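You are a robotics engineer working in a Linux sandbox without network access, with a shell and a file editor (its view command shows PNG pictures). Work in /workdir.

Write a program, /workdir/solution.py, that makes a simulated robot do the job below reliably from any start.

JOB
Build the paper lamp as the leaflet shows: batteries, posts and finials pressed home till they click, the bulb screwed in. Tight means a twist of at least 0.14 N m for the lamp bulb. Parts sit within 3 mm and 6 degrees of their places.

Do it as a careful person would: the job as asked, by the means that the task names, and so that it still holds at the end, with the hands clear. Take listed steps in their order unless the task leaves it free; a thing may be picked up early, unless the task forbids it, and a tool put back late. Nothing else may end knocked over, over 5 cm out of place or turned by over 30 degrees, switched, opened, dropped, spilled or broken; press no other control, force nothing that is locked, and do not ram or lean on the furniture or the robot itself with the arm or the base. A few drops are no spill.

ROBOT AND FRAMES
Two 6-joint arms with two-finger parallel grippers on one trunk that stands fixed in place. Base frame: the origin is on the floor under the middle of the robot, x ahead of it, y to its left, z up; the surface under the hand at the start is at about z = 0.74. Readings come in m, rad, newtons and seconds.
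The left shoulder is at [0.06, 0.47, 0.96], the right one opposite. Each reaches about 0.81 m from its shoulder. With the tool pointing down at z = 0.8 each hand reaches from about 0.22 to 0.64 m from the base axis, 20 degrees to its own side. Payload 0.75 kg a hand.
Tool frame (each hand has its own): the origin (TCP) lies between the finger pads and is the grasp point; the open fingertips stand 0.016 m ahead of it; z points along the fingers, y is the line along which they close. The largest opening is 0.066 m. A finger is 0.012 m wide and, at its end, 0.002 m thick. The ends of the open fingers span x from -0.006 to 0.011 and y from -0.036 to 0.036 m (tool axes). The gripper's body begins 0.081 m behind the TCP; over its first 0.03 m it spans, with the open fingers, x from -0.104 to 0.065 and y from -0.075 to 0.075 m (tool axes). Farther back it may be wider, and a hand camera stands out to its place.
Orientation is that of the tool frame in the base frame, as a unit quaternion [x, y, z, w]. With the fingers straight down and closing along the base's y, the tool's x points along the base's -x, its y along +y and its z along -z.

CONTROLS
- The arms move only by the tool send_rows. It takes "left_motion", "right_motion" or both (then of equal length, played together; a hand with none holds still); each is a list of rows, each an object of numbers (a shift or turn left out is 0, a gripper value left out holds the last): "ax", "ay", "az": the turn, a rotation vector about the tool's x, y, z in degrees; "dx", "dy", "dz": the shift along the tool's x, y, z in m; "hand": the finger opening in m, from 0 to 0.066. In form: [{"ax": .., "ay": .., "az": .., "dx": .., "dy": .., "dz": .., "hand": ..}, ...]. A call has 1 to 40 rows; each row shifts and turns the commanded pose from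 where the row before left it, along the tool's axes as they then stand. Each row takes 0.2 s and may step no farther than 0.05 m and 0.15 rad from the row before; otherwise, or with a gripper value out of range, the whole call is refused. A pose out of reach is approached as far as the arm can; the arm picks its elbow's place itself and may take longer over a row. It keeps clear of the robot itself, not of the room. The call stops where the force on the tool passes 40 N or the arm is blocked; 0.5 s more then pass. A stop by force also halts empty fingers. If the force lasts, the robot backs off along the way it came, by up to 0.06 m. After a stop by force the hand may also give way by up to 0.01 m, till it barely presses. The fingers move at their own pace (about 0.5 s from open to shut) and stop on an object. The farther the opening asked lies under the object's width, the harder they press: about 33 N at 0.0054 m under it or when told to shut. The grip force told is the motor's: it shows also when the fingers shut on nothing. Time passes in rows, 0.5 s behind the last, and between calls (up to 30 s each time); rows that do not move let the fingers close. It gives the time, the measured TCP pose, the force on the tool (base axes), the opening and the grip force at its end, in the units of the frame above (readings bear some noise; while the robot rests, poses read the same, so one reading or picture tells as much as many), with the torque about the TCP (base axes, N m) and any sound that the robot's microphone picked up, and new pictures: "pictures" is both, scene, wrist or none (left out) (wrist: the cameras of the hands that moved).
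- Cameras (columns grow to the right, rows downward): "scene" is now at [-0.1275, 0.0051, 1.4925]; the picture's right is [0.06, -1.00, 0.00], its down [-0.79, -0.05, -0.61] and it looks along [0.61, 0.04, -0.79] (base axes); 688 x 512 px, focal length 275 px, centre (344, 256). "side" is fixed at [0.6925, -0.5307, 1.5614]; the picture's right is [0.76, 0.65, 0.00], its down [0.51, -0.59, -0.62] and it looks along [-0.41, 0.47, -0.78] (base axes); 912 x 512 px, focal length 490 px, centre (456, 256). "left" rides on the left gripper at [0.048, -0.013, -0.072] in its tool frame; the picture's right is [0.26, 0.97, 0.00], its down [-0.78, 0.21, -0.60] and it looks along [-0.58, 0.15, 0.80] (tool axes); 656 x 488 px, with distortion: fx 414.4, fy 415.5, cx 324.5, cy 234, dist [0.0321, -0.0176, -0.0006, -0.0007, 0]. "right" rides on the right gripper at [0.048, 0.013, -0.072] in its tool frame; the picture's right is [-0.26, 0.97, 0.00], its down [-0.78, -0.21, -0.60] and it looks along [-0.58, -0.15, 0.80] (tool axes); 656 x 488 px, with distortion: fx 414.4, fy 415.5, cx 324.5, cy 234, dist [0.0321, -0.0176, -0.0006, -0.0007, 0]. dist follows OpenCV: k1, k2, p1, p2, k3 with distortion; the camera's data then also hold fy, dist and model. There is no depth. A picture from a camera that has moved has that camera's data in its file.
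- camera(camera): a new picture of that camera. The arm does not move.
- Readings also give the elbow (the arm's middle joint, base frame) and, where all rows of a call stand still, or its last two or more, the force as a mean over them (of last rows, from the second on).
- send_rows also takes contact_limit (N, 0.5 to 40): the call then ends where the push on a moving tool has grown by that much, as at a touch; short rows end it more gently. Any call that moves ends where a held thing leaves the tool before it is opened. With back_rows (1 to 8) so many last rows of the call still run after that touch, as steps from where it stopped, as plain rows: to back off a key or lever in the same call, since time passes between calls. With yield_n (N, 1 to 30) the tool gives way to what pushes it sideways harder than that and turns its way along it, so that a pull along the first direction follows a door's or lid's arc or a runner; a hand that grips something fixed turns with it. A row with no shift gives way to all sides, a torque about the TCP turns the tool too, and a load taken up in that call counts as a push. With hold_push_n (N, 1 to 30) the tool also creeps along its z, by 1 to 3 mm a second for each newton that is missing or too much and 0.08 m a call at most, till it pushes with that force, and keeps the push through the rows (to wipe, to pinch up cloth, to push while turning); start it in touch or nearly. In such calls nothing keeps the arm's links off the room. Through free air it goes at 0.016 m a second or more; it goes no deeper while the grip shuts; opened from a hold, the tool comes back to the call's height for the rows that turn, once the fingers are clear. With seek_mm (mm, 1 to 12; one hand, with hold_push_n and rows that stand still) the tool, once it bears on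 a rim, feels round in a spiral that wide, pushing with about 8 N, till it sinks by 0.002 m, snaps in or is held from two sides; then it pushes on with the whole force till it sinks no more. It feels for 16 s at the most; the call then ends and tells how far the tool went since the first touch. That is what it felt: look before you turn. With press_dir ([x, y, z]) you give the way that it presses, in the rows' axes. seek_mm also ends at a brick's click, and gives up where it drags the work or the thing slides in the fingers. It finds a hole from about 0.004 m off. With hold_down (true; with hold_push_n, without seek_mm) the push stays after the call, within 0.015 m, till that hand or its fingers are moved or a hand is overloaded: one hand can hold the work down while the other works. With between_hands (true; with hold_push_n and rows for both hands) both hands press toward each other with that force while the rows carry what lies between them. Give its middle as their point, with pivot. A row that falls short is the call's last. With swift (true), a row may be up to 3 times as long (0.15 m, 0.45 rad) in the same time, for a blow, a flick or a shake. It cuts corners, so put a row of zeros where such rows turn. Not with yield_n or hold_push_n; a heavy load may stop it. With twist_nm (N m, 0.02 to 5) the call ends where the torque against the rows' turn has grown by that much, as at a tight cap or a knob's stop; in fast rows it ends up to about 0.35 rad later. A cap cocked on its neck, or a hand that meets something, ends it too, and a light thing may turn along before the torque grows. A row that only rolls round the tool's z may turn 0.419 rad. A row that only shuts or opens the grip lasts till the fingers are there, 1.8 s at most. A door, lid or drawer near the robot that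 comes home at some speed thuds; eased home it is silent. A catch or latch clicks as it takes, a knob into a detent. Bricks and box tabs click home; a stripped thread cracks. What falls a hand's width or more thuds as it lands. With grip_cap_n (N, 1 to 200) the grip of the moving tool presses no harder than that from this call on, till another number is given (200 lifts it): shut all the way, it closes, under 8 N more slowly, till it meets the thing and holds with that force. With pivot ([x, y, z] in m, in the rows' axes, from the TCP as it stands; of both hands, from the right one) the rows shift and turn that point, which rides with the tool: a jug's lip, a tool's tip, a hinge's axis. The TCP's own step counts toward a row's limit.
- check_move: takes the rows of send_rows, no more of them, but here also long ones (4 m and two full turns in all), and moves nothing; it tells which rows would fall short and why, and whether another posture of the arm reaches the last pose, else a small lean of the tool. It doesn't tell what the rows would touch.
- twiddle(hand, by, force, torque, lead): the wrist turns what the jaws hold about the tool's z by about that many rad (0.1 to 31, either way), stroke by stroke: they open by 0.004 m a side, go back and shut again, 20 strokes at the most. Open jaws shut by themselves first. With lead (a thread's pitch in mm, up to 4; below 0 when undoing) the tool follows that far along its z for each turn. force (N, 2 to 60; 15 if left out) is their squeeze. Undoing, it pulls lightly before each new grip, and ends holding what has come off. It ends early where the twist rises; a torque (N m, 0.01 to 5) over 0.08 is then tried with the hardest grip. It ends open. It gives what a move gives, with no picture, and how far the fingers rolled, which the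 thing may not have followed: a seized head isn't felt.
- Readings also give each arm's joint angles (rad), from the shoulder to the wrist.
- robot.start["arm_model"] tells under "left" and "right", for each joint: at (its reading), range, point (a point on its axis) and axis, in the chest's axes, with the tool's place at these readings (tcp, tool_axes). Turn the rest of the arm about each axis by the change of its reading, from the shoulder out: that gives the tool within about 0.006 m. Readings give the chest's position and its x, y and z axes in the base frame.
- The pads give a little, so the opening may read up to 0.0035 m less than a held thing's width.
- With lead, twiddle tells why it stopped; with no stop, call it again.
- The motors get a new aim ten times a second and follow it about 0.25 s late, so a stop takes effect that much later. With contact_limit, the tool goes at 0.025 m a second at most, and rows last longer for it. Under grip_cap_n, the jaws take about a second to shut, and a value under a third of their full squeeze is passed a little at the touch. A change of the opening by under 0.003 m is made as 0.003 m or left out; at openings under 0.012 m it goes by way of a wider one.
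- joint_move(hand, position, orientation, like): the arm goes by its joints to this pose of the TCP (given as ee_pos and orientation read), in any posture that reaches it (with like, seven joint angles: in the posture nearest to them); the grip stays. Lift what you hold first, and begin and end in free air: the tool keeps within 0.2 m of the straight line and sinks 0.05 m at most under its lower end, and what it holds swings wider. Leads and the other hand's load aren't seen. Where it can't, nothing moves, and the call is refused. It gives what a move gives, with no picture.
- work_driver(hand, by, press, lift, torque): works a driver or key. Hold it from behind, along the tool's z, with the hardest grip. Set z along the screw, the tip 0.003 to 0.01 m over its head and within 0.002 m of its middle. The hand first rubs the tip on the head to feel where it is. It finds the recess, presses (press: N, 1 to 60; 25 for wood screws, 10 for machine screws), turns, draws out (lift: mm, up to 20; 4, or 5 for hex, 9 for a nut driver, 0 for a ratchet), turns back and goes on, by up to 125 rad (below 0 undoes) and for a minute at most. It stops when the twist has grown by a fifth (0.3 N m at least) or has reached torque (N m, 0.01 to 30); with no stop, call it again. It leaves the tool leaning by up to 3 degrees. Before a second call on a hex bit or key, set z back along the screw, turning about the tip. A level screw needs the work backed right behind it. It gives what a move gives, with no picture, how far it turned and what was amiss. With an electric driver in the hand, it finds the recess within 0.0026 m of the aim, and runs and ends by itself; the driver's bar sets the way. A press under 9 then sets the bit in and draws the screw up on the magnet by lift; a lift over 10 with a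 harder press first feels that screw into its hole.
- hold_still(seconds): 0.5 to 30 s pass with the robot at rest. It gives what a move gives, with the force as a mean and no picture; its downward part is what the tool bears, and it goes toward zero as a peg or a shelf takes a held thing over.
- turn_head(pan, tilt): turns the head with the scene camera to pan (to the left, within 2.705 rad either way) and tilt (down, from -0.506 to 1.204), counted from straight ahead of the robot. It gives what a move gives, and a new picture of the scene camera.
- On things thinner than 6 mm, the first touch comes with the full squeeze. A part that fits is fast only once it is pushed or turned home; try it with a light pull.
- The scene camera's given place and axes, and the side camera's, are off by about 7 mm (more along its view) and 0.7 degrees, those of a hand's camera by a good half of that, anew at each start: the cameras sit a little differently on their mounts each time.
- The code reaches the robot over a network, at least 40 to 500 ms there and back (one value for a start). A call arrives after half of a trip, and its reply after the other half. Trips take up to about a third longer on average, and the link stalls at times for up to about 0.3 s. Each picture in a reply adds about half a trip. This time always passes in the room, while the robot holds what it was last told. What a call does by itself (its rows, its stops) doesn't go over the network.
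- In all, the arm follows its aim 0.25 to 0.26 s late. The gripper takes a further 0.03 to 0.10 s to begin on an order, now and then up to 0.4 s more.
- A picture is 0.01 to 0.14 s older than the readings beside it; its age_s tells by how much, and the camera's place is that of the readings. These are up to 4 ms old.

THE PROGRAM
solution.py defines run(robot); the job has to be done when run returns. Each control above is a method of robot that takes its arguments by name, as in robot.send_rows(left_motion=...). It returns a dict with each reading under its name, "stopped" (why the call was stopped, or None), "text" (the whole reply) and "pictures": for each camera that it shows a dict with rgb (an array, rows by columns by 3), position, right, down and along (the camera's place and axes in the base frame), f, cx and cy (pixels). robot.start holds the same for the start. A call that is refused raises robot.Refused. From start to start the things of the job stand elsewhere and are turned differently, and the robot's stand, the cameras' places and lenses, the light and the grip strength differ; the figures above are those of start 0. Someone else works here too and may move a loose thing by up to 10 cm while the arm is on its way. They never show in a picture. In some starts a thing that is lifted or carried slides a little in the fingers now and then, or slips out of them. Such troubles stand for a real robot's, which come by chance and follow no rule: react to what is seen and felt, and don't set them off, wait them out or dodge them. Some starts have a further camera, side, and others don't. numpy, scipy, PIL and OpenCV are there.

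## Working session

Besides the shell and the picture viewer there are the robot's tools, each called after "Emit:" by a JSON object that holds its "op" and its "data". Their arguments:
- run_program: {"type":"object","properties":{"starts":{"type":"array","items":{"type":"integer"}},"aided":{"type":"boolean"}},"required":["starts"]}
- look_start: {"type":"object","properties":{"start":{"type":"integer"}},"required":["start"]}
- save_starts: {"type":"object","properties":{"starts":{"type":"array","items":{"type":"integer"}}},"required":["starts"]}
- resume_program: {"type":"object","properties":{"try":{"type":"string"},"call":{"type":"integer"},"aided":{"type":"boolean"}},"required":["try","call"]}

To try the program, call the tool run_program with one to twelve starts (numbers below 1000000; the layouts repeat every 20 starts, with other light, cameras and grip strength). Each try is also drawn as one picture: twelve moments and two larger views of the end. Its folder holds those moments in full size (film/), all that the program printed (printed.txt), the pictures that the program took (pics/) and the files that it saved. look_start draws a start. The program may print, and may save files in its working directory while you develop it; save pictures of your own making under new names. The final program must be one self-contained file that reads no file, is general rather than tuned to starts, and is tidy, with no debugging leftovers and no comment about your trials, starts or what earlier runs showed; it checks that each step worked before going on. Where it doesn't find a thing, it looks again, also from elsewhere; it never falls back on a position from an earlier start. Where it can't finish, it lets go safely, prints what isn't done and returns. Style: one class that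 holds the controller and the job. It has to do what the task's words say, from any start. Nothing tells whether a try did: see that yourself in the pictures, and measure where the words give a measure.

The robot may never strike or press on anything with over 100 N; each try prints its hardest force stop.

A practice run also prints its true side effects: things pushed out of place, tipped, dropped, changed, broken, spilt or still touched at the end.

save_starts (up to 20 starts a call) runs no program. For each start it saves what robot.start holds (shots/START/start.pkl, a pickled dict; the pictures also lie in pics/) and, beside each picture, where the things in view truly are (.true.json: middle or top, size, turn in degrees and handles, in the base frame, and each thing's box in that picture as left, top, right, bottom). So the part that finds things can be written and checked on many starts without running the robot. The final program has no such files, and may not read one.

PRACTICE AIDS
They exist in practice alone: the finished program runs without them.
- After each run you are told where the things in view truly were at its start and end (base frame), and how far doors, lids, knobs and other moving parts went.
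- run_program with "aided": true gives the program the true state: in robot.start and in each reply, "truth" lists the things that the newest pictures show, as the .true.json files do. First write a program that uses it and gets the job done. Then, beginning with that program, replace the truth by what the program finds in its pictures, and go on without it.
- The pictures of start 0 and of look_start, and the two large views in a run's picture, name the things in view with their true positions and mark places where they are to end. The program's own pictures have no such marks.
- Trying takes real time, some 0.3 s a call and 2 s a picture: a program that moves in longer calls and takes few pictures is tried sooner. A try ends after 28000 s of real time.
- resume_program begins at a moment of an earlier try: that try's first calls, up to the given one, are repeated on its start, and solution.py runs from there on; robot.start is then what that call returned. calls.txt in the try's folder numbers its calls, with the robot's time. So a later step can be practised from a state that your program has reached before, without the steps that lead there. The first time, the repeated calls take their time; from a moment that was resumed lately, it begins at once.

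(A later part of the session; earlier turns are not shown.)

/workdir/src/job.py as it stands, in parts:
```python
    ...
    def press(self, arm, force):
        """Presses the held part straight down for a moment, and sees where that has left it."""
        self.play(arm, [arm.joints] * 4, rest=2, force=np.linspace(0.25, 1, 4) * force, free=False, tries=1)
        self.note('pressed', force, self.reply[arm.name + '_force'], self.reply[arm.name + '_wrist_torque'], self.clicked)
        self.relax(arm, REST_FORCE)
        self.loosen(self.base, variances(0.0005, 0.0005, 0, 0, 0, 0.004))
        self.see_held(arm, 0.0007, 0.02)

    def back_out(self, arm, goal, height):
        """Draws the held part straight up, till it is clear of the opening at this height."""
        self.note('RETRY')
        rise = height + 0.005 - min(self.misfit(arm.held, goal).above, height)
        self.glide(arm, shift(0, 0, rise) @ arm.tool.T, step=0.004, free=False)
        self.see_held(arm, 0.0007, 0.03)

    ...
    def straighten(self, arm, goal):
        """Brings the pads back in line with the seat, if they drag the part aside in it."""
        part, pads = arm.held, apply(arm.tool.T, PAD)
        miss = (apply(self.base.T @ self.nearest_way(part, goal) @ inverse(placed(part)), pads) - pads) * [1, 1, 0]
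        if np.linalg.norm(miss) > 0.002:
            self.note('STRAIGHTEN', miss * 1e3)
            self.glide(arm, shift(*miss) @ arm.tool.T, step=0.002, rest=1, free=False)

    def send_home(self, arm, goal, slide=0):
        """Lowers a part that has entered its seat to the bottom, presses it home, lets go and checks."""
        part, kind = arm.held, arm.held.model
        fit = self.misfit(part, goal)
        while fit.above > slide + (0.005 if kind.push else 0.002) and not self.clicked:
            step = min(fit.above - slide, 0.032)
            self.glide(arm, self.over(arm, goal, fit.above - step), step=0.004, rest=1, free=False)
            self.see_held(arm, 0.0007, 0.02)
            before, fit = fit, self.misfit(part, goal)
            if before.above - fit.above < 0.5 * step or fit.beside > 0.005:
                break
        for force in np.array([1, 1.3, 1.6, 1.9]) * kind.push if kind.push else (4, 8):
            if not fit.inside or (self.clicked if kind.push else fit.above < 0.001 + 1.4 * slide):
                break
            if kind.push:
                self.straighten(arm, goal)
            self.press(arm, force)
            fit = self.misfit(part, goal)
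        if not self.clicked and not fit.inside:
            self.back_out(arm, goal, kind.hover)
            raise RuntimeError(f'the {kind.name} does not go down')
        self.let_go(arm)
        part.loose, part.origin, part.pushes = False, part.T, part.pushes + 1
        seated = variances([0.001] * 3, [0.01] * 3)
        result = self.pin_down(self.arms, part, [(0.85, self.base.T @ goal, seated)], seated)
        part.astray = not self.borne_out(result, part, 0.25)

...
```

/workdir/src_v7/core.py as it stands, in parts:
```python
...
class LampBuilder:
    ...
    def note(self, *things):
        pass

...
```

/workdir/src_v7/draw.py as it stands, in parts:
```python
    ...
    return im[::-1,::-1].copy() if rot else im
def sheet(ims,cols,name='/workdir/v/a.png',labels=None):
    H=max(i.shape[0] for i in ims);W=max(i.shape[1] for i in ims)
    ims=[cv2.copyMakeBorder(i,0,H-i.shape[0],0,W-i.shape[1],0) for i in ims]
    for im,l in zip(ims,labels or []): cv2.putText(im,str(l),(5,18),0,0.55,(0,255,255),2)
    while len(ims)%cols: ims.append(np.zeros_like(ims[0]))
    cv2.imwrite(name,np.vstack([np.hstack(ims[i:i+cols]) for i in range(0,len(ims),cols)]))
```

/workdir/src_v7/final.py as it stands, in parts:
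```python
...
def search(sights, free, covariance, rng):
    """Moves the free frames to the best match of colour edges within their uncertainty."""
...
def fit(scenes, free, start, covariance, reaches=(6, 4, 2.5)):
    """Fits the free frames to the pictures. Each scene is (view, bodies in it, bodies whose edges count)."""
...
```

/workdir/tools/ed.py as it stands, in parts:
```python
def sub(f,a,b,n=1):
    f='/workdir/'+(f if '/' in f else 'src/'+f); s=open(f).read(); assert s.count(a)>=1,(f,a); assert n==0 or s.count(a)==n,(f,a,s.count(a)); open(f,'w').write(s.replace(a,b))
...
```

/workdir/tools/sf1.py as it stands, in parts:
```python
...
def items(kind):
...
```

View /workdir/runs/023_start318/film.png

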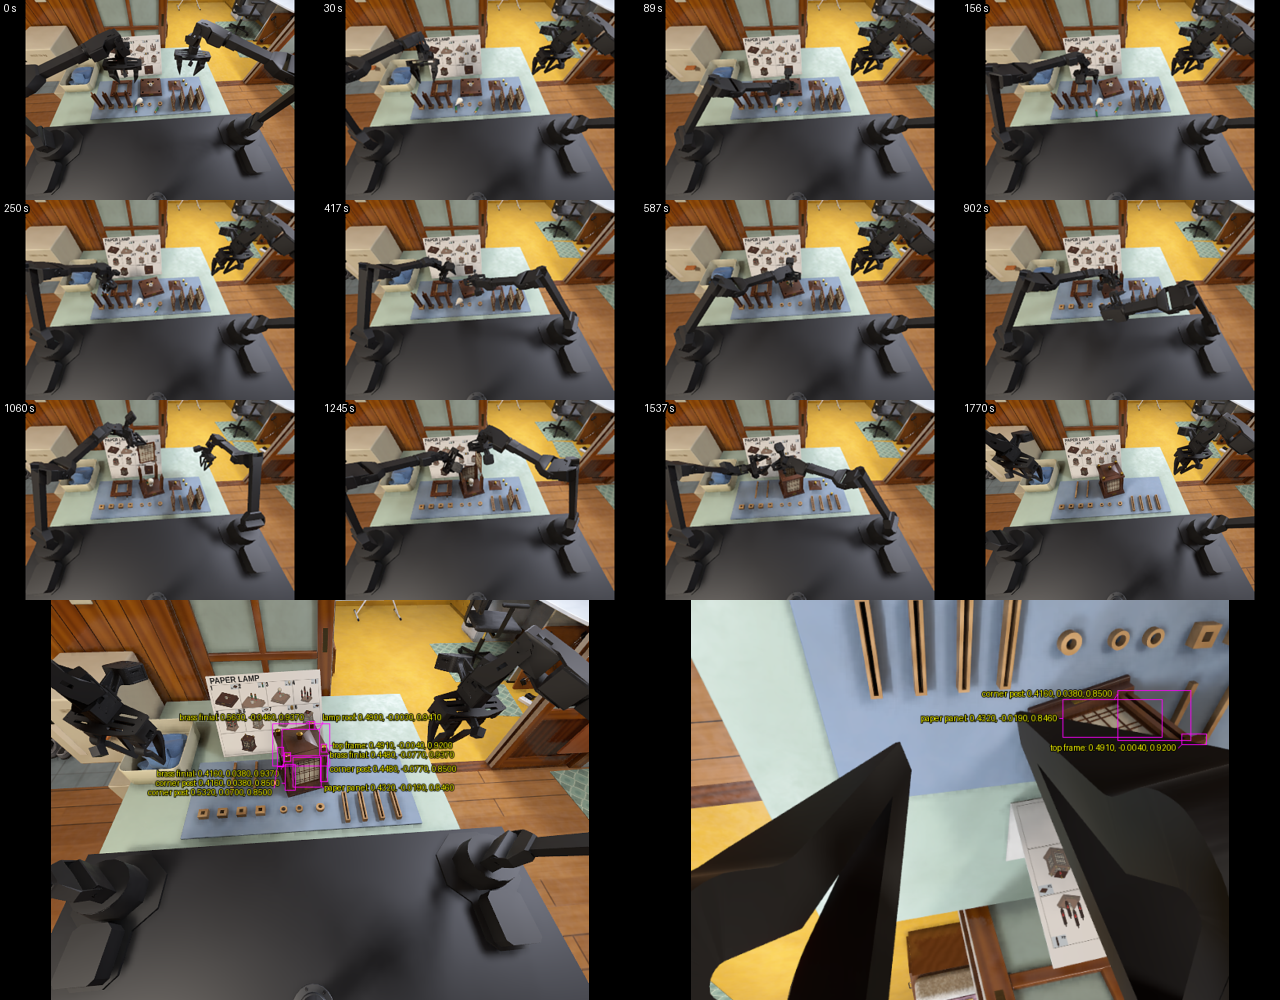

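```bash
cd /workdir && awk '{printf "%s:%d%s ", $1,$2,substr($4,1,1)} END{print ""}' runs/023_start318/calls.txt | cut -d' ' -f560-900; ls runs/023_start314/film runs/023_start318/film
```

```text
560:965c 561:967s 562:967c 563:967c 564:970s 565:971s 566:971c 567:971c 568:973s 569:974s 570:975s 571:976c 572:976c 573:994s 574:996s 575:997j 576:1004s 577:1004c 578:1005s 579:1005c 580:1007s 581:1008s 582:1010s 583:1011s 584:1011c 585:1019s 586:1020j 587:1021s 588:1025s 589:1025c 590:1025c 591:1035s 592:1038s 593:1038c 594:1038c 595:1040s 596:1040c 597:1040c 598:1042s 599:1043s 600:1043s 601:1045s 602:1046s 603:1046c 604:1046c 605:1050s 606:1055s 607:1055c 608:1059s 609:1060s 610:1067s 611:1067c 612:1067c 613:1069s 614:1069c 615:1069c 616:1071s 617:1071c 618:1071c 619:1075s 620:1075c 621:1075c 622:1077s 623:1077c 624:1077c 625:1079s 626:1079c 627:1080c 628:1083s 629:1083c 630:1083c 631:1087s 632:1087c 633:1087c 634:1091s 635:1091s 636:1093s 637:1094s 638:1102s 639:1103j 640:1103c 641:1111s 642:1111j 643:1120s 644:1124s 645:1124c 646:1125s 647:1126c 648:1127s 649:1128s 650:1130s 651:1131s 652:1131c 653:1138s 654:1138s 655:1143s 656:1143c 657:1143c 658:1146s 659:1146c 660:1146c 661:1148s 662:1148c 663:1148c 664:1152s 665:1152c 666:1152c 667:1154s 668:1154c 669:1154c 670:1158s 671:1158c 672:1158c 673:1161s 674:1161c 675:1162c 676:1165s 677:1165c 678:1165c 679:1169s 680:1169c 681:1169c 682:1171s 683:1172c 684:1172c 685:1173s 686:1174s 687:1176s 688:1176c 689:1176c 690:1182s 691:1191s 692:1192s 693:1192j 694:1192c 695:1194s 696:1194c 697:1196s 698:1197s 699:1198s 700:1200s 701:1200c 702:1209s 703:1214s 704:1215s 705:1220s 706:1220c 707:1220c 708:1223s 709:1223c 710:1223c 711:1225s 712:1225c 713:1226c 714:1230s 715:1230c 716:1230c 717:1232s 718:1232c 719:1232c 720:1235s 721:1235c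 722:1235c 723:1238s 724:1238c 725:1238c 726:1242s 727:1242c 728:1242c 729:1245s 730:1245c 731:1245c 732:1247s 733:1248c 734:1248c 735:1252s 736:1253c 737:1253c 738:1256s 739:1256s 740:1257c 741:1257c 742:1260s 743:1261c 744:1261c 745:1264s 746:1264c 747:1265c 748:1268s 749:1269c 750:1269c 751:1271s 752:1271c 753:1271c 754:1273s 755:1274s 756:1275s 757:1276c 758:1276c 759:1282s 760:1291s 761:1293s 762:1294j 763:1294c 764:1296s 765:1296c 766:1297s 767:1298s 768:1300s 769:1302s 770:1302c 771:1308s 772:1309s 773:1313s 774:1313c 775:1313c 776:1316s 777:1316c 778:1316c 779:1318s 780:1318c 781:1318c 782:1322s 783:1322c 784:1322c 785:1324s 786:1324c 787:1325c 788:1326s 789:1326c 790:1327c 791:1330s 792:1331c 793:1331c 794:1333s 795:1333c 796:1333c 797:1335s 798:1335c 799:1335c 800:1337s 801:1338c 802:1338c 803:1342s 804:1342c 805:1342c 806:1344s 807:1344c 808:1344c 809:1346s 810:1346c 811:1347c 812:1350s 813:1350c 814:1350c 815:1354s 816:1354c 817:1354c 818:1356s 819:1356c 820:1356c 821:1358s 822:1359c 823:1359c 824:1361s 825:1361c 826:1361c 827:1365s 828:1365c 829:1365c 830:1367s 831:1368c 832:1368c 833:1370s 834:1370c 835:1370c 836:1372s 837:1372c 838:1372c 839:1376s 840:1376c 841:1377c 842:1379s 843:1379c 844:1379c 845:1383s 846:1384j 847:1384s 848:1387s 849:1387c 850:1387c 851:1390s 852:1390c 853:1390c 854:1392s 855:1392c 856:1392c 857:1396s 858:1396c 859:1397c 860:1399s 861:1399c 862:1399c 863:1401s 864:1401c 865:1402c 866:1406s 867:1406c 868:1406c 869:1410s 870:1410c 871:1410c 872:1414s 873:1414c 874:1414c 875:1418s 876:1418c 877:1418c 878:1421s 879:1422c 880:1422c 881:1423s 882:1424s 883:1426s 884:1426c 885:1426c 886:1433s 887:1434j 888:1443s 889:1444s 890:1444c 891:1446s 892:1446c 893:1448s 894:1449s 895:1451s 896:1452s 897:1452c 898:1459s 899:1460j 900:1461s
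runs/023_start314/film:
00_0s.png
01_31s.png
02_91s.png
03_160s.png
04_233s.png
05_387s.png
06_536s.png
07_830s.png
08_970s.png
09_1140s.png
10_1423s.png
11_1618s.png

runs/023_start318/film:
00_0s.png
01_30s.png
02_89s.png
03_156s.png
04_250s.png
05_417s.png
06_587s.png
07_902s.png
08_1060s.png
09_1245s.png
10_1537s.png
11_1770s.png
```

```bash
cd /workdir && python3 - <<'E'
import cv2,glob,numpy as np,os
def sheet(run,calls,cols,name='/workdir/v/a.png',s=0.62):
    ims=[]
    for c in calls:
        for f in sorted(glob.glob(f'/workdir/runs/{run}/pics/{c:03d}_*.png')):
            im=cv2.imread(f)[::-1,::-1]; im=(255*(im/255.)**0.7).astype('u1'); im=cv2.resize(im,None,fx=s,fy=s,interpolation=cv2.INTER_AREA); cv2.putText(im,os.path.basename(f)[:-4],(5,18),0,0.55,(0,255,255),2); ims.append(im)
    while len(ims)%cols: ims.append(np.zeros_like(ims[0]))
    cv2.imwrite(name,np.vstack([np.hstack(ims[i:i+cols]) for i in range(0,len(ims),cols)]))
sheet('023_start318',range(617,641),4)
E
cat > tools/sheet.py <<'E'
# sheet.py RUN a b [cols] [scale]
import cv2,glob,numpy as np,os,sys
run,a,b=sys.argv[1],int(sys.argv[2]),int(sys.argv[3]); cols=int(sys.argv[4]) if len(sys.argv)>4 else 4; s=float(sys.argv[5]) if len(sys.argv)>5 else 0.6
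ims=[]
for c in range(a,b+1):
    for f in sorted(glob.glob(f'/workdir/runs/{run}/pics/{c:03d}_[lr]*.png')):
        im=cv2.imread(f)[::-1,::-1]; im=(255*(im/255.)**0.7).astype('u1'); im=cv2.resize(im,None,fx=s,fy=s,interpolation=cv2.INTER_AREA); cv2.putText(im,os.path.basename(f)[:-4],(5,18),0,0.55,(0,255,255),2); ims.append(im)
while len(ims)%cols: ims.append(np.zeros_like(ims[0]))
cv2.imwrite('/workdir/v/a.png',np.vstack([np.hstack(ims[i:i+cols]) for i in range(0,len(ims),cols)]))
E
df -h /workdir | tail -1
```

```text
/dev/vda        252G   14G   68G  17% /
```

View /workdir/v/a.png

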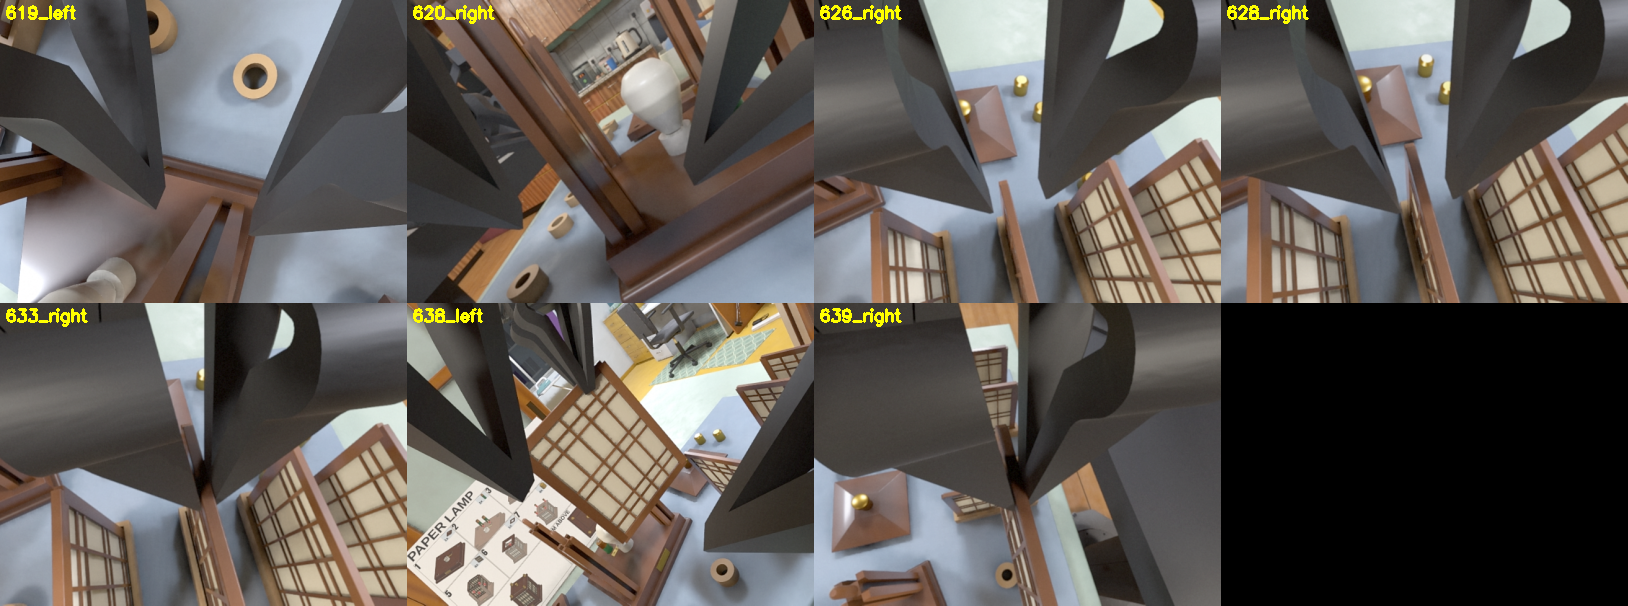

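```bash
cd /workdir && python3 tools/sheet.py 023_start318 662 692 4 0.6
```

```text
(no output)
```

View /workdir/v/a.png

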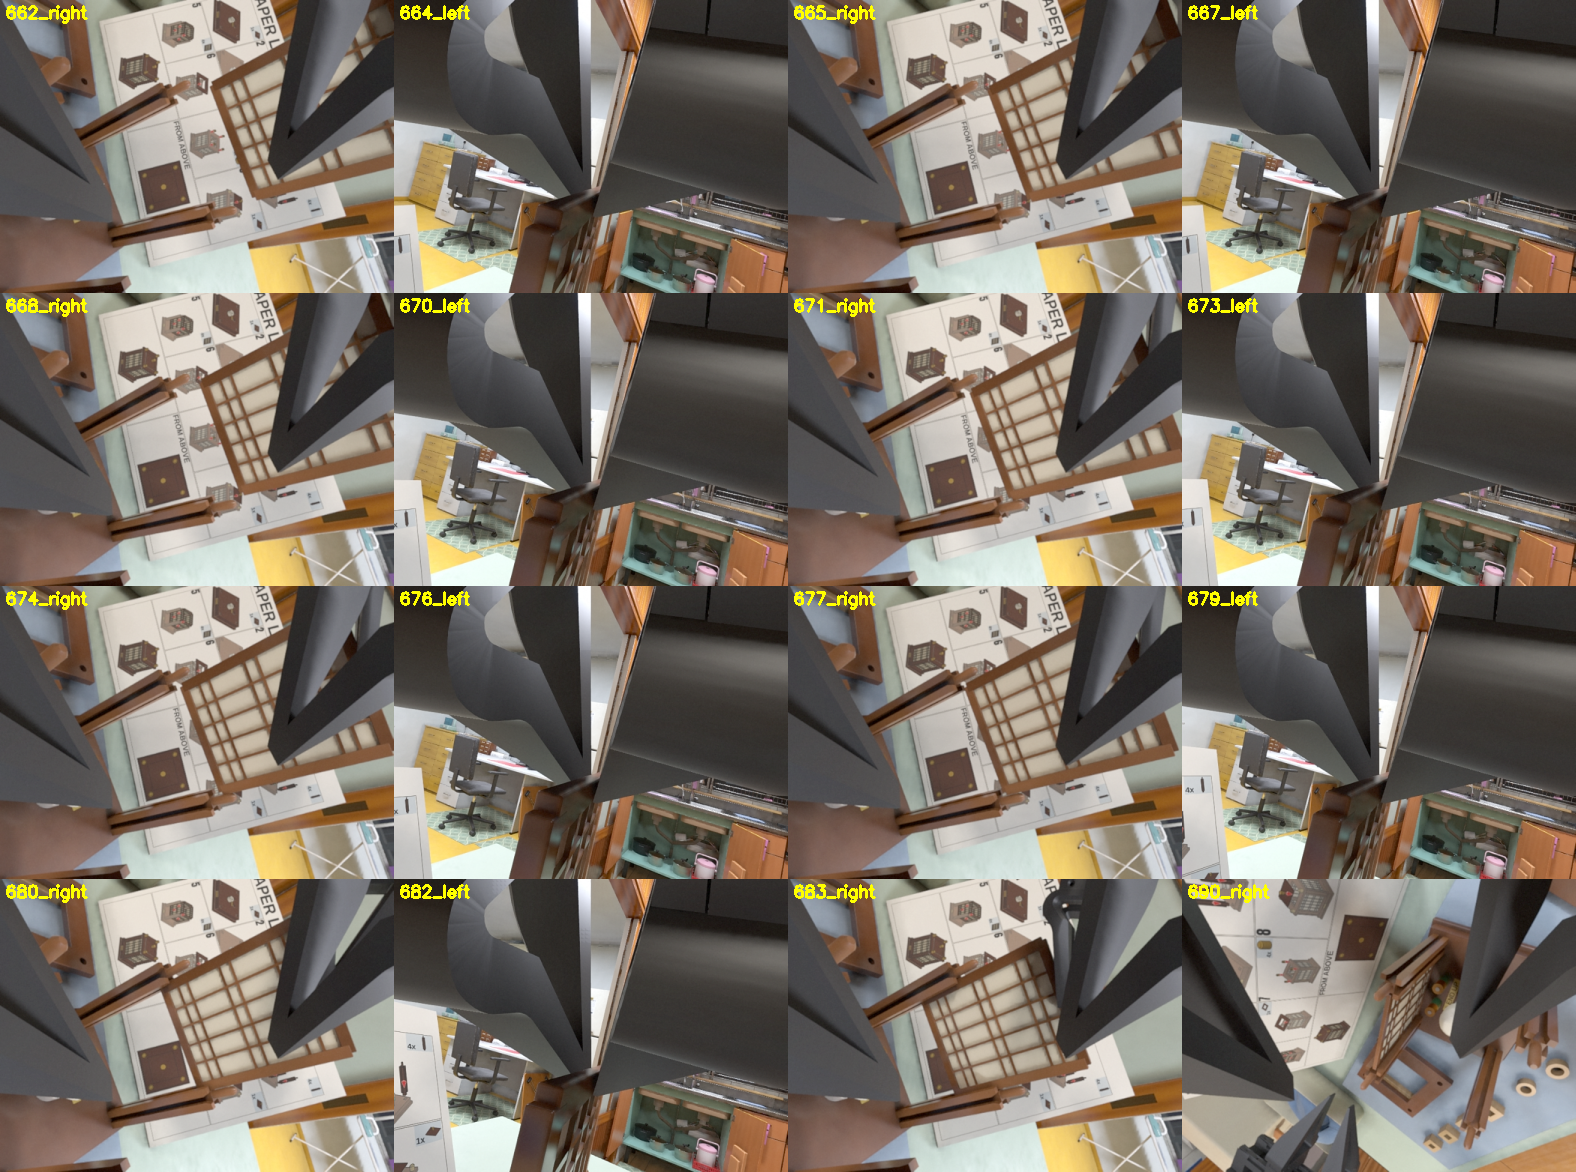

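```bash
cd /workdir && ls runs/023_start318/pics | grep png | awk -F_ '$1>=815 && $1<=935' | tr '\n' ' '; python3 - <<'E'
import cv2,glob,numpy as np,os
fs=[f for f in sorted(glob.glob('/workdir/runs/023_start318/pics/[89]*_left.png')) if 820<=int(os.path.basename(f)[:3])<=915]
fs=fs[::max(1,len(fs)//12)][:12]
ims=[]
for f in fs:
    im=cv2.imread(f)[::-1,::-1]; im=(255*(im/255.)**0.7).astype('u1'); im=cv2.resize(im,None,fx=.62,fy=.62,interpolation=cv2.INTER_AREA); cv2.putText(im,os.path.basename(f)[:-4],(5,18),0,0.55,(0,255,255),2); ims.append(im)
cv2.imwrite('/workdir/v/a.png',np.vstack([np.hstack(ims[i:i+4]) for i in range(0,12,4)]))
E
```

```text
816_right.png 818_right.png 823_right.png 828_left.png 829_right.png 831_left.png 832_right.png 834_left.png 835_right.png 837_left.png 838_right.png 840_left.png 841_right.png 843_left.png 844_right.png 846_left.png 847_right.png 849_left.png 850_right.png 852_left.png 853_right.png 855_left.png 856_right.png 858_left.png 859_right.png 861_left.png 862_right.png 864_left.png 865_right.png 867_left.png 868_right.png 870_left.png 871_right.png 873_left.png 874_right.png 876_left.png 877_right.png 879_left.png 880_right.png 882_left.png 883_right.png 885_left.png 886_right.png 888_left.png 889_right.png 891_left.png 892_right.png 894_left.png 895_right.png 897_left.png 898_right.png 904_left.png 905_right.png 907_left.png 908_right.png 910_left.png 911_right.png 913_left.png 914_right.png 916_left.png 917_right.png 919_left.png 920_right.png 922_left.png 923_right.png 925_left.png 926_right.png 928_left.png 929_right.png 931_left.png 932_right.png 934_left.png 935_right.png 
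```

View /workdir/v/a.png

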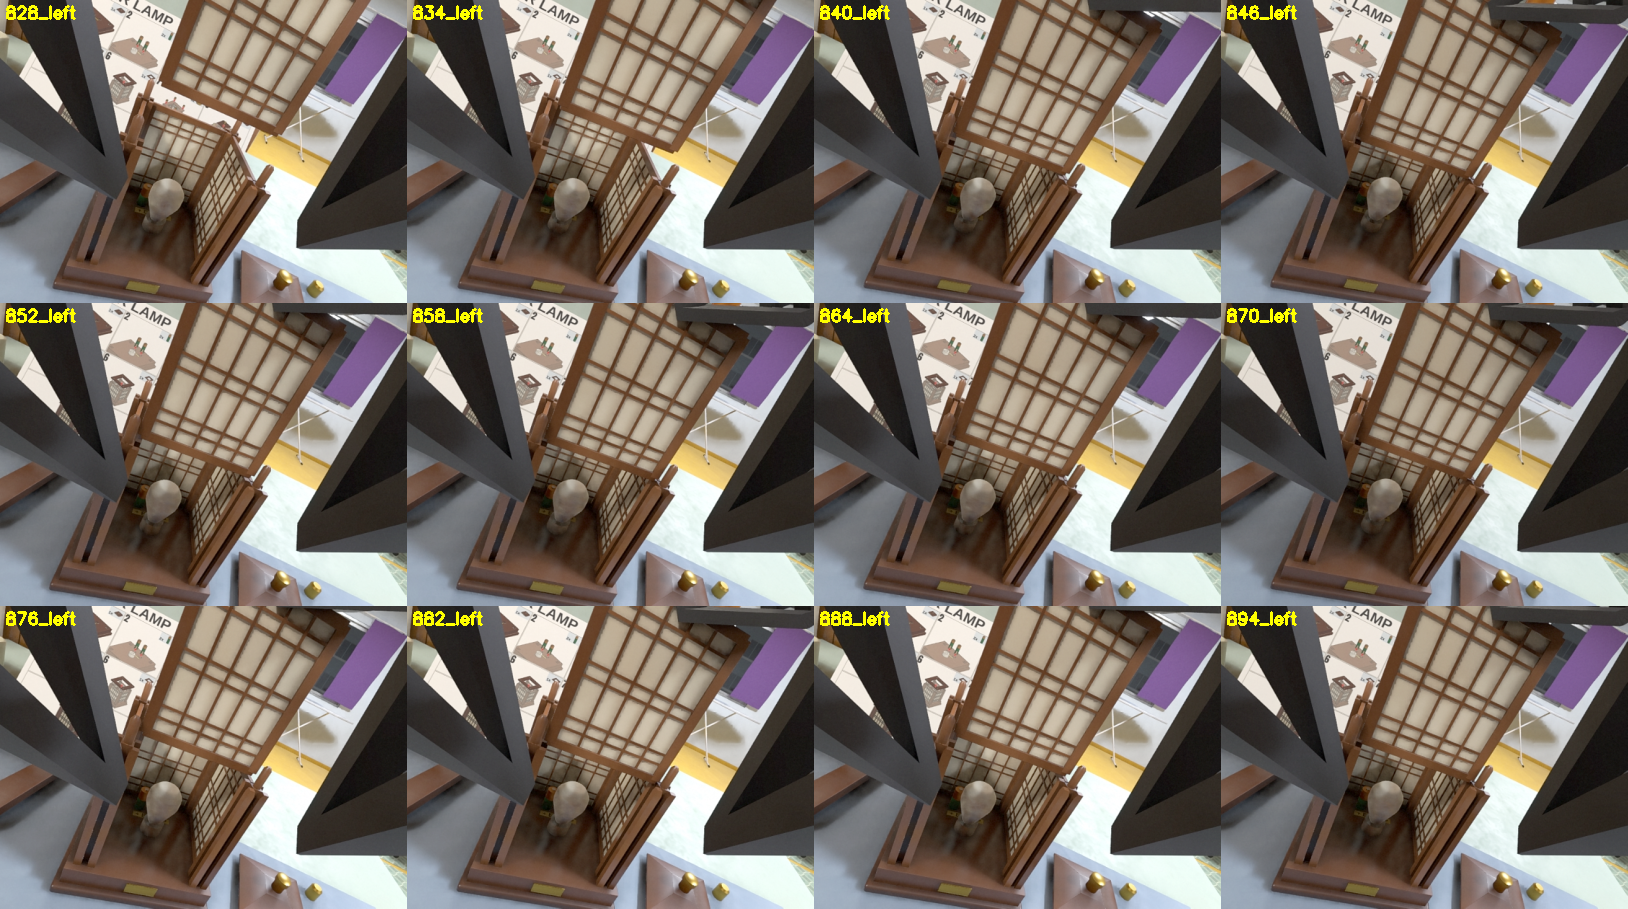

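```bash
cd /workdir && python3 - <<'E'
import glob,re,collections,numpy as np
res=collections.defaultdict(list); fin=collections.defaultdict(list); retries=collections.Counter(); n=collections.Counter()
for f in sorted(glob.glob('runs/02[12]_*/dev.txt')):
    L=open(f).read().splitlines(); last=None; r=0
    for i,l in enumerate(L):
        if ' pressed ' in l and l.endswith('True'):
            for m in L[i+1:i+8]:
                g=re.search(r'misfit (\w+) \[(.*?)\]',m)
                if g: res[g[1]].append(float(g[2].split()[2])); break
        g=re.search(r'misfit (\w+) \[(.*?)\]',l)
        if g: last=g
        if 'RETRY' in l: r+=1
        g=re.search(r'DONE (\w+)',l)
        if g: fin[g[1]].append(float(last[2].split()[2])); retries[g[1],r]+=1; r=0
for k,v in res.items(): print(k,'after click',len(v),np.percentile(v,[0,10,50,90,97,100]).round(1))
for k,v in fin.items(): print(k,'done',len(v),np.percentile(v,[0,10,50,90,97,100]).round(1))
print(sorted(retries.items()))
E
grep -h SETBACK runs/02[12]_*/dev.txt | cut -d' ' -f4- | sort | uniq -c | sort -rn
```

```text
battery after click 22 [-0.2  0.   0.1  0.4  0.9  1.3]
post after click 44 [-3.1 -1.1  0.1  0.5  0.6  0.9]
finial after click 40 [-0.7 -0.   0.2  0.6  1.9  2.2]
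battery done 22 [0.1 0.1 0.3 0.7 0.9 1.1]
bulb done 11 [-0.5 -0.2  0.   0.7  1.5  1.8]
post done 44 [-6.  -3.6  0.1  0.6  0.8  2.5]
panel done 44 [-2.9 -1.1 -0.4  0.1  0.2  2.2]
frame done 11 [-0.4 -0.1  0.2  0.2  0.2  0.2]
finial done 44 [-2.8 -0.1  0.2  0.5  0.5  0.7]
roof done 11 [-3.4  0.3  0.6  0.9  0.9  0.9]
[(('battery', 0), 21), (('battery', 1), 1), (('bulb', 0), 9), (('bulb', 1), 1), (('bulb', 10), 1), (('finial', 0), 41), (('finial', 1), 1), (('finial', 10), 2), (('frame', 0), 11), (('panel', 0), 44), (('post', 0), 40), (('post', 1), 3), (('post', 2), 1), (('roof', 0), 10), (('roof', 4), 1)]
      7 the finial lies another way round than it seemed
      4 the finial does not go in
      3 the right arm was stopped
      3 the panel is not where it was
      3 the battery is not where it was
      2 the right arm fell short
      2 the bulb does not go in
      2 the battery slipped out of the jaws
      2 no battery is within reach
      1 the finial slipped out of the jaws
      1 the finial is not where it was
      1 the bulb is not where it was
      1 the battery does not go down
      1 no finial is within reach
```

```bash
cd /workdir && awk '{printf "%s:%d%s ", $1,$2,substr($4,1,1)} END{print ""}' runs/023_start315/calls.txt | cut -d' ' -f270-500; ls runs/023_start315/pics | grep png | awk -F_ '$1<=75' | tr '\n' ' '; head -30 runs/023_start315/calls.txt | tr '\n' '|'
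```

```text
270:478s 271:490s 272:491s 273:492j 274:492c 275:494s 276:494c 277:496s 278:497s 279:499s 280:500s 281:501c 282:507s 283:507s 284:513s 285:514j 286:514c 287:514c 288:516s 289:516c 290:517c 291:518s 292:518c 293:519c 294:522s 295:522c 296:522c 297:525s 298:526s 299:526c 300:526c 301:528s 302:528c 303:529c 304:531s 305:532s 306:532c 307:532c 308:534s 309:535s 310:537s 311:537c 312:537c 313:549s 314:551s 315:551j 316:559s 317:559c 318:565s 319:566c 320:573s 321:573c 322:580s 323:580c 324:588s 325:589c 326:590s 327:590c 328:592s 329:593s 330:594s 331:596s 332:597s 333:598c 334:606s 335:606j 336:607s 337:614s 338:614c 339:614c 340:617s 341:617c 342:617c 343:619s 344:619c 345:619c 346:622s 347:622c 348:623c 349:625s 350:626s 351:626c 352:626c 353:628s 354:629c 355:629c 356:631s 357:632s 358:632c 359:633c 360:634s 361:636s 362:637s 363:637c 364:638c 365:646s 366:652s 367:653j 368:653c 369:655s 370:655c 371:657s 372:658s 373:660s 374:661s 375:661c 376:670s 377:671s 378:676s 379:676c 380:677c 381:679s 382:679c 383:679c 384:681s 385:681c 386:681c 387:684s 388:685c 389:685c 390:687s 391:688s 392:688c 393:689c 394:691s 395:693s 396:694s 397:694c 398:694c 399:696s 400:698s 401:699s 402:699c 403:699c 404:701s 405:702s 406:704s 407:704c 408:704c 409:711s 410:720s 411:721j 412:721c 413:723s 414:723c 415:724s 416:725s 417:726s 418:728s 419:730s 420:730c 421:739s 422:740s 423:741s 424:746s 425:746c 426:746c 427:749s 428:749c 429:749c 430:751s 431:751c 432:751c 433:755s 434:755c 435:756c 436:758s 437:759s 438:759c 439:760c 440:762s 441:763s 442:764c 443:764c 444:766s 445:768s 446:769s 447:769c 448:770c 449:772s 450:774s 451:775s 452:775c 453:775c 454:787s 455:788j 456:794s 457:794c 458:796s 459:796c 460:798s 461:799s 462:801s 463:802s 464:802c 465:812s 466:813s 467:814j 468:815s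 469:818s 470:818c 471:818c 472:821s 473:821c 474:821c 475:825s 476:826c 477:826c 478:828s 479:828c 480:828c 481:832s 482:832c 483:833c 484:835s 485:836s 486:836c 487:837c 488:840s 489:840c 490:841c 491:844s 492:844c 493:844c 494:848s 495:848c 496:848c 497:851s 498:851c 499:852c 500:853s
000_left.png 000_right.png 000_scene.png 000_side.png 001_scene.png 010_left.png 012_left.png 014_left.png 015_left.png 018_left.png 021_left.png 023_left.png 026_left.png 029_left.png 032_left.png 037_right.png 039_right.png 041_right.png 042_right.png 045_right.png 048_right.png 050_right.png 053_right.png 056_right.png 059_right.png 063_right.png 065_right.png 073_right.png 1 0.2 s camera|2 4.5 s send_rows|3 5.4 s joint_move|4 7.5 s send_rows|5 8.4 s joint_move|6 11.0 s send_rows|7 12.0 s send_rows|8 12.2 s camera|9 13.7 s send_rows|10 13.9 s camera|11 15.0 s send_rows|12 15.1 s camera|13 15.6 s camera|14 21.1 s send_rows|15 21.2 s camera|16 27.2 s send_rows|17 27.4 s camera|18 29.8 s send_rows|19 29.9 s camera|20 33.3 s send_rows|21 33.4 s camera|22 35.5 s send_rows|23 36.3 s joint_move|24 36.4 s camera|25 39.4 s send_rows|26 39.6 s camera|27 42.2 s send_rows|28 44.5 s send_rows|29 45.5 s send_rows|30 45.6 s camera|
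```

```bash
cd /workdir && python3 - <<'E'
import glob,os,re
# long runs of (send, cam, cam) = threading
for run in ('023_start300',):
    ns=sorted((int(os.path.basename(f).split('_')[0]),os.path.basename(f).split('_')[1][0]) for f in glob.glob(f'runs/{run}/pics/*_[lr]*.png'))
    pairs=[a for (a,s),(b,t) in zip(ns,ns[1:]) if b==a+1 and s=='l' and t=='r']
    groups=[[pairs[0]]]
    for p in pairs[1:]:
        if p-groups[-1][-1]<=5: groups[-1].append(p)
        else: groups.append([p])
    print([(g[0],g[-1],len(g)) for g in groups])
E
```

```text
[(104, 117, 5), (123, 128, 2), (169, 192, 7), (212, 218, 3), (365, 384, 6), (403, 425, 7), (444, 466, 7), (484, 502, 6), (521, 555, 11), (572, 578, 3), (585, 585, 1), (595, 669, 25), (676, 715, 13), (734, 774, 13), (807, 844, 12), (862, 879, 6), (898, 917, 6), (933, 949, 5), (965, 980, 5), (999, 1017, 6), (1035, 1051, 5)]
```

```bash
cd /workdir && python3 - <<'E'
import cv2,glob,numpy as np,os
R='/workdir/runs/023_start300/pics/'
fs=[R+n for n in sorted(os.listdir(R)) if n.endswith('png') and n.split('_')[0].isdigit() and 595<=int(n.split('_')[0])<=730 and 'right' in n]
fs=fs[::3][:14]+[R+'595_left.png',R+'676_left.png']
ims=[]
for f in fs:
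    im=cv2.imread(f)[::-1,::-1]; im=(255*(im/255.)**0.7).astype('u1'); im=cv2.resize(im,None,fx=.62,fy=.62,interpolation=cv2.INTER_AREA); cv2.putText(im,os.path.basename(f)[:-4],(5,18),0,0.55,(0,255,255),2); ims.append(im)
while len(ims)%4: ims.append(ims[0]*0)
cv2.imwrite('/workdir/v/a.png',np.vstack([np.hstack(ims[i:i+4]) for i in range(0,len(ims),4)]))
E
```

```text
(no output)
```

View /workdir/v/a.png

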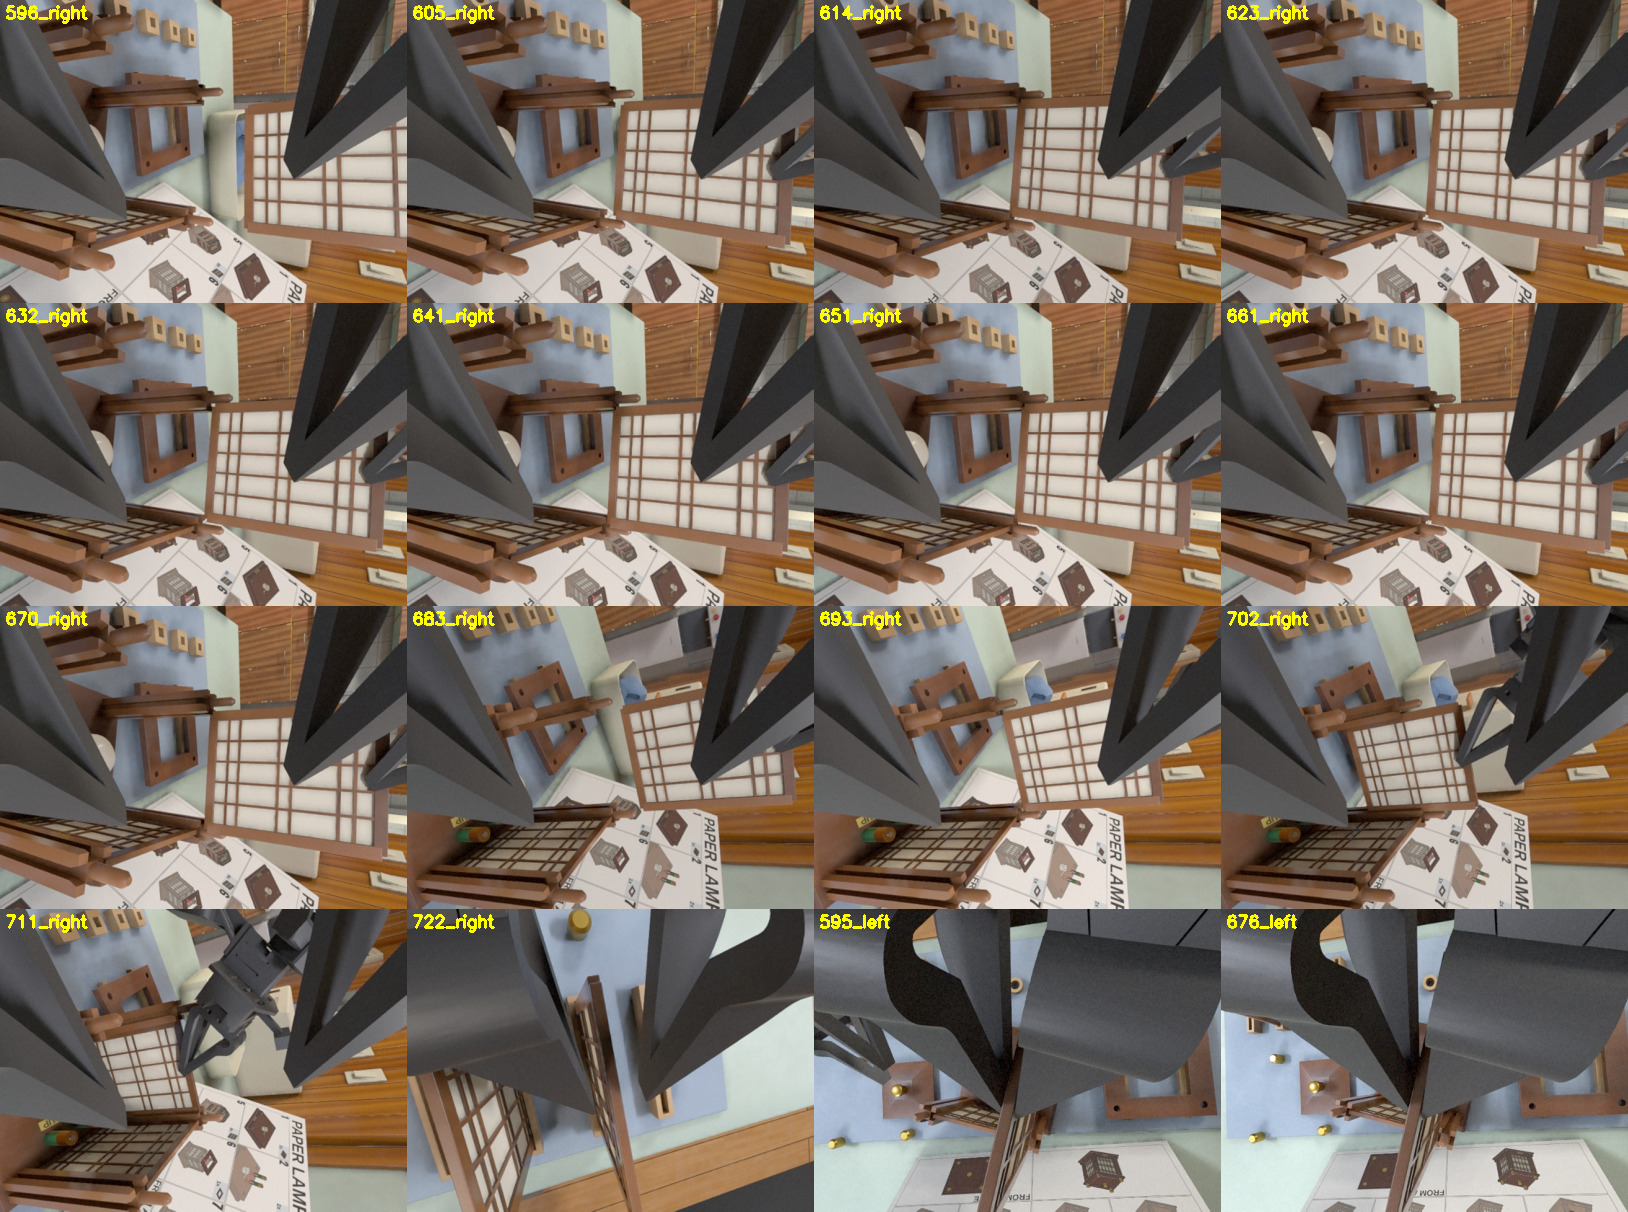

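```bash
cd /workdir && cat > /tmp/e.py <<'E'
exec(open('/workdir/tools/ed.py').read())
sub('job.py',"""        if not self.clicked and not fit.inside:
            self.back_out(arm, goal, kind.hover)
""","""        if self.clicked and fit.inside and fit.above > 0.001:
            self.note('EXTRA')
            self.straighten(arm, goal)
            self.press(arm, kind.push)
        if not self.clicked and not fit.inside:
            self.back_out(arm, goal, kind.hover)
""")
sub('job.py','''"""Lowers a part that has entered its seat to the bottom, presses it home, lets go and checks."""''','''"""Lowers a part that has entered its seat to the bottom, presses it home, lets go and checks.

        A part that has clicked but still stands proud is pressed once more."""''')
E
python3 /tmp/e.py && ./build.sh full
```

```text
(no output)
```

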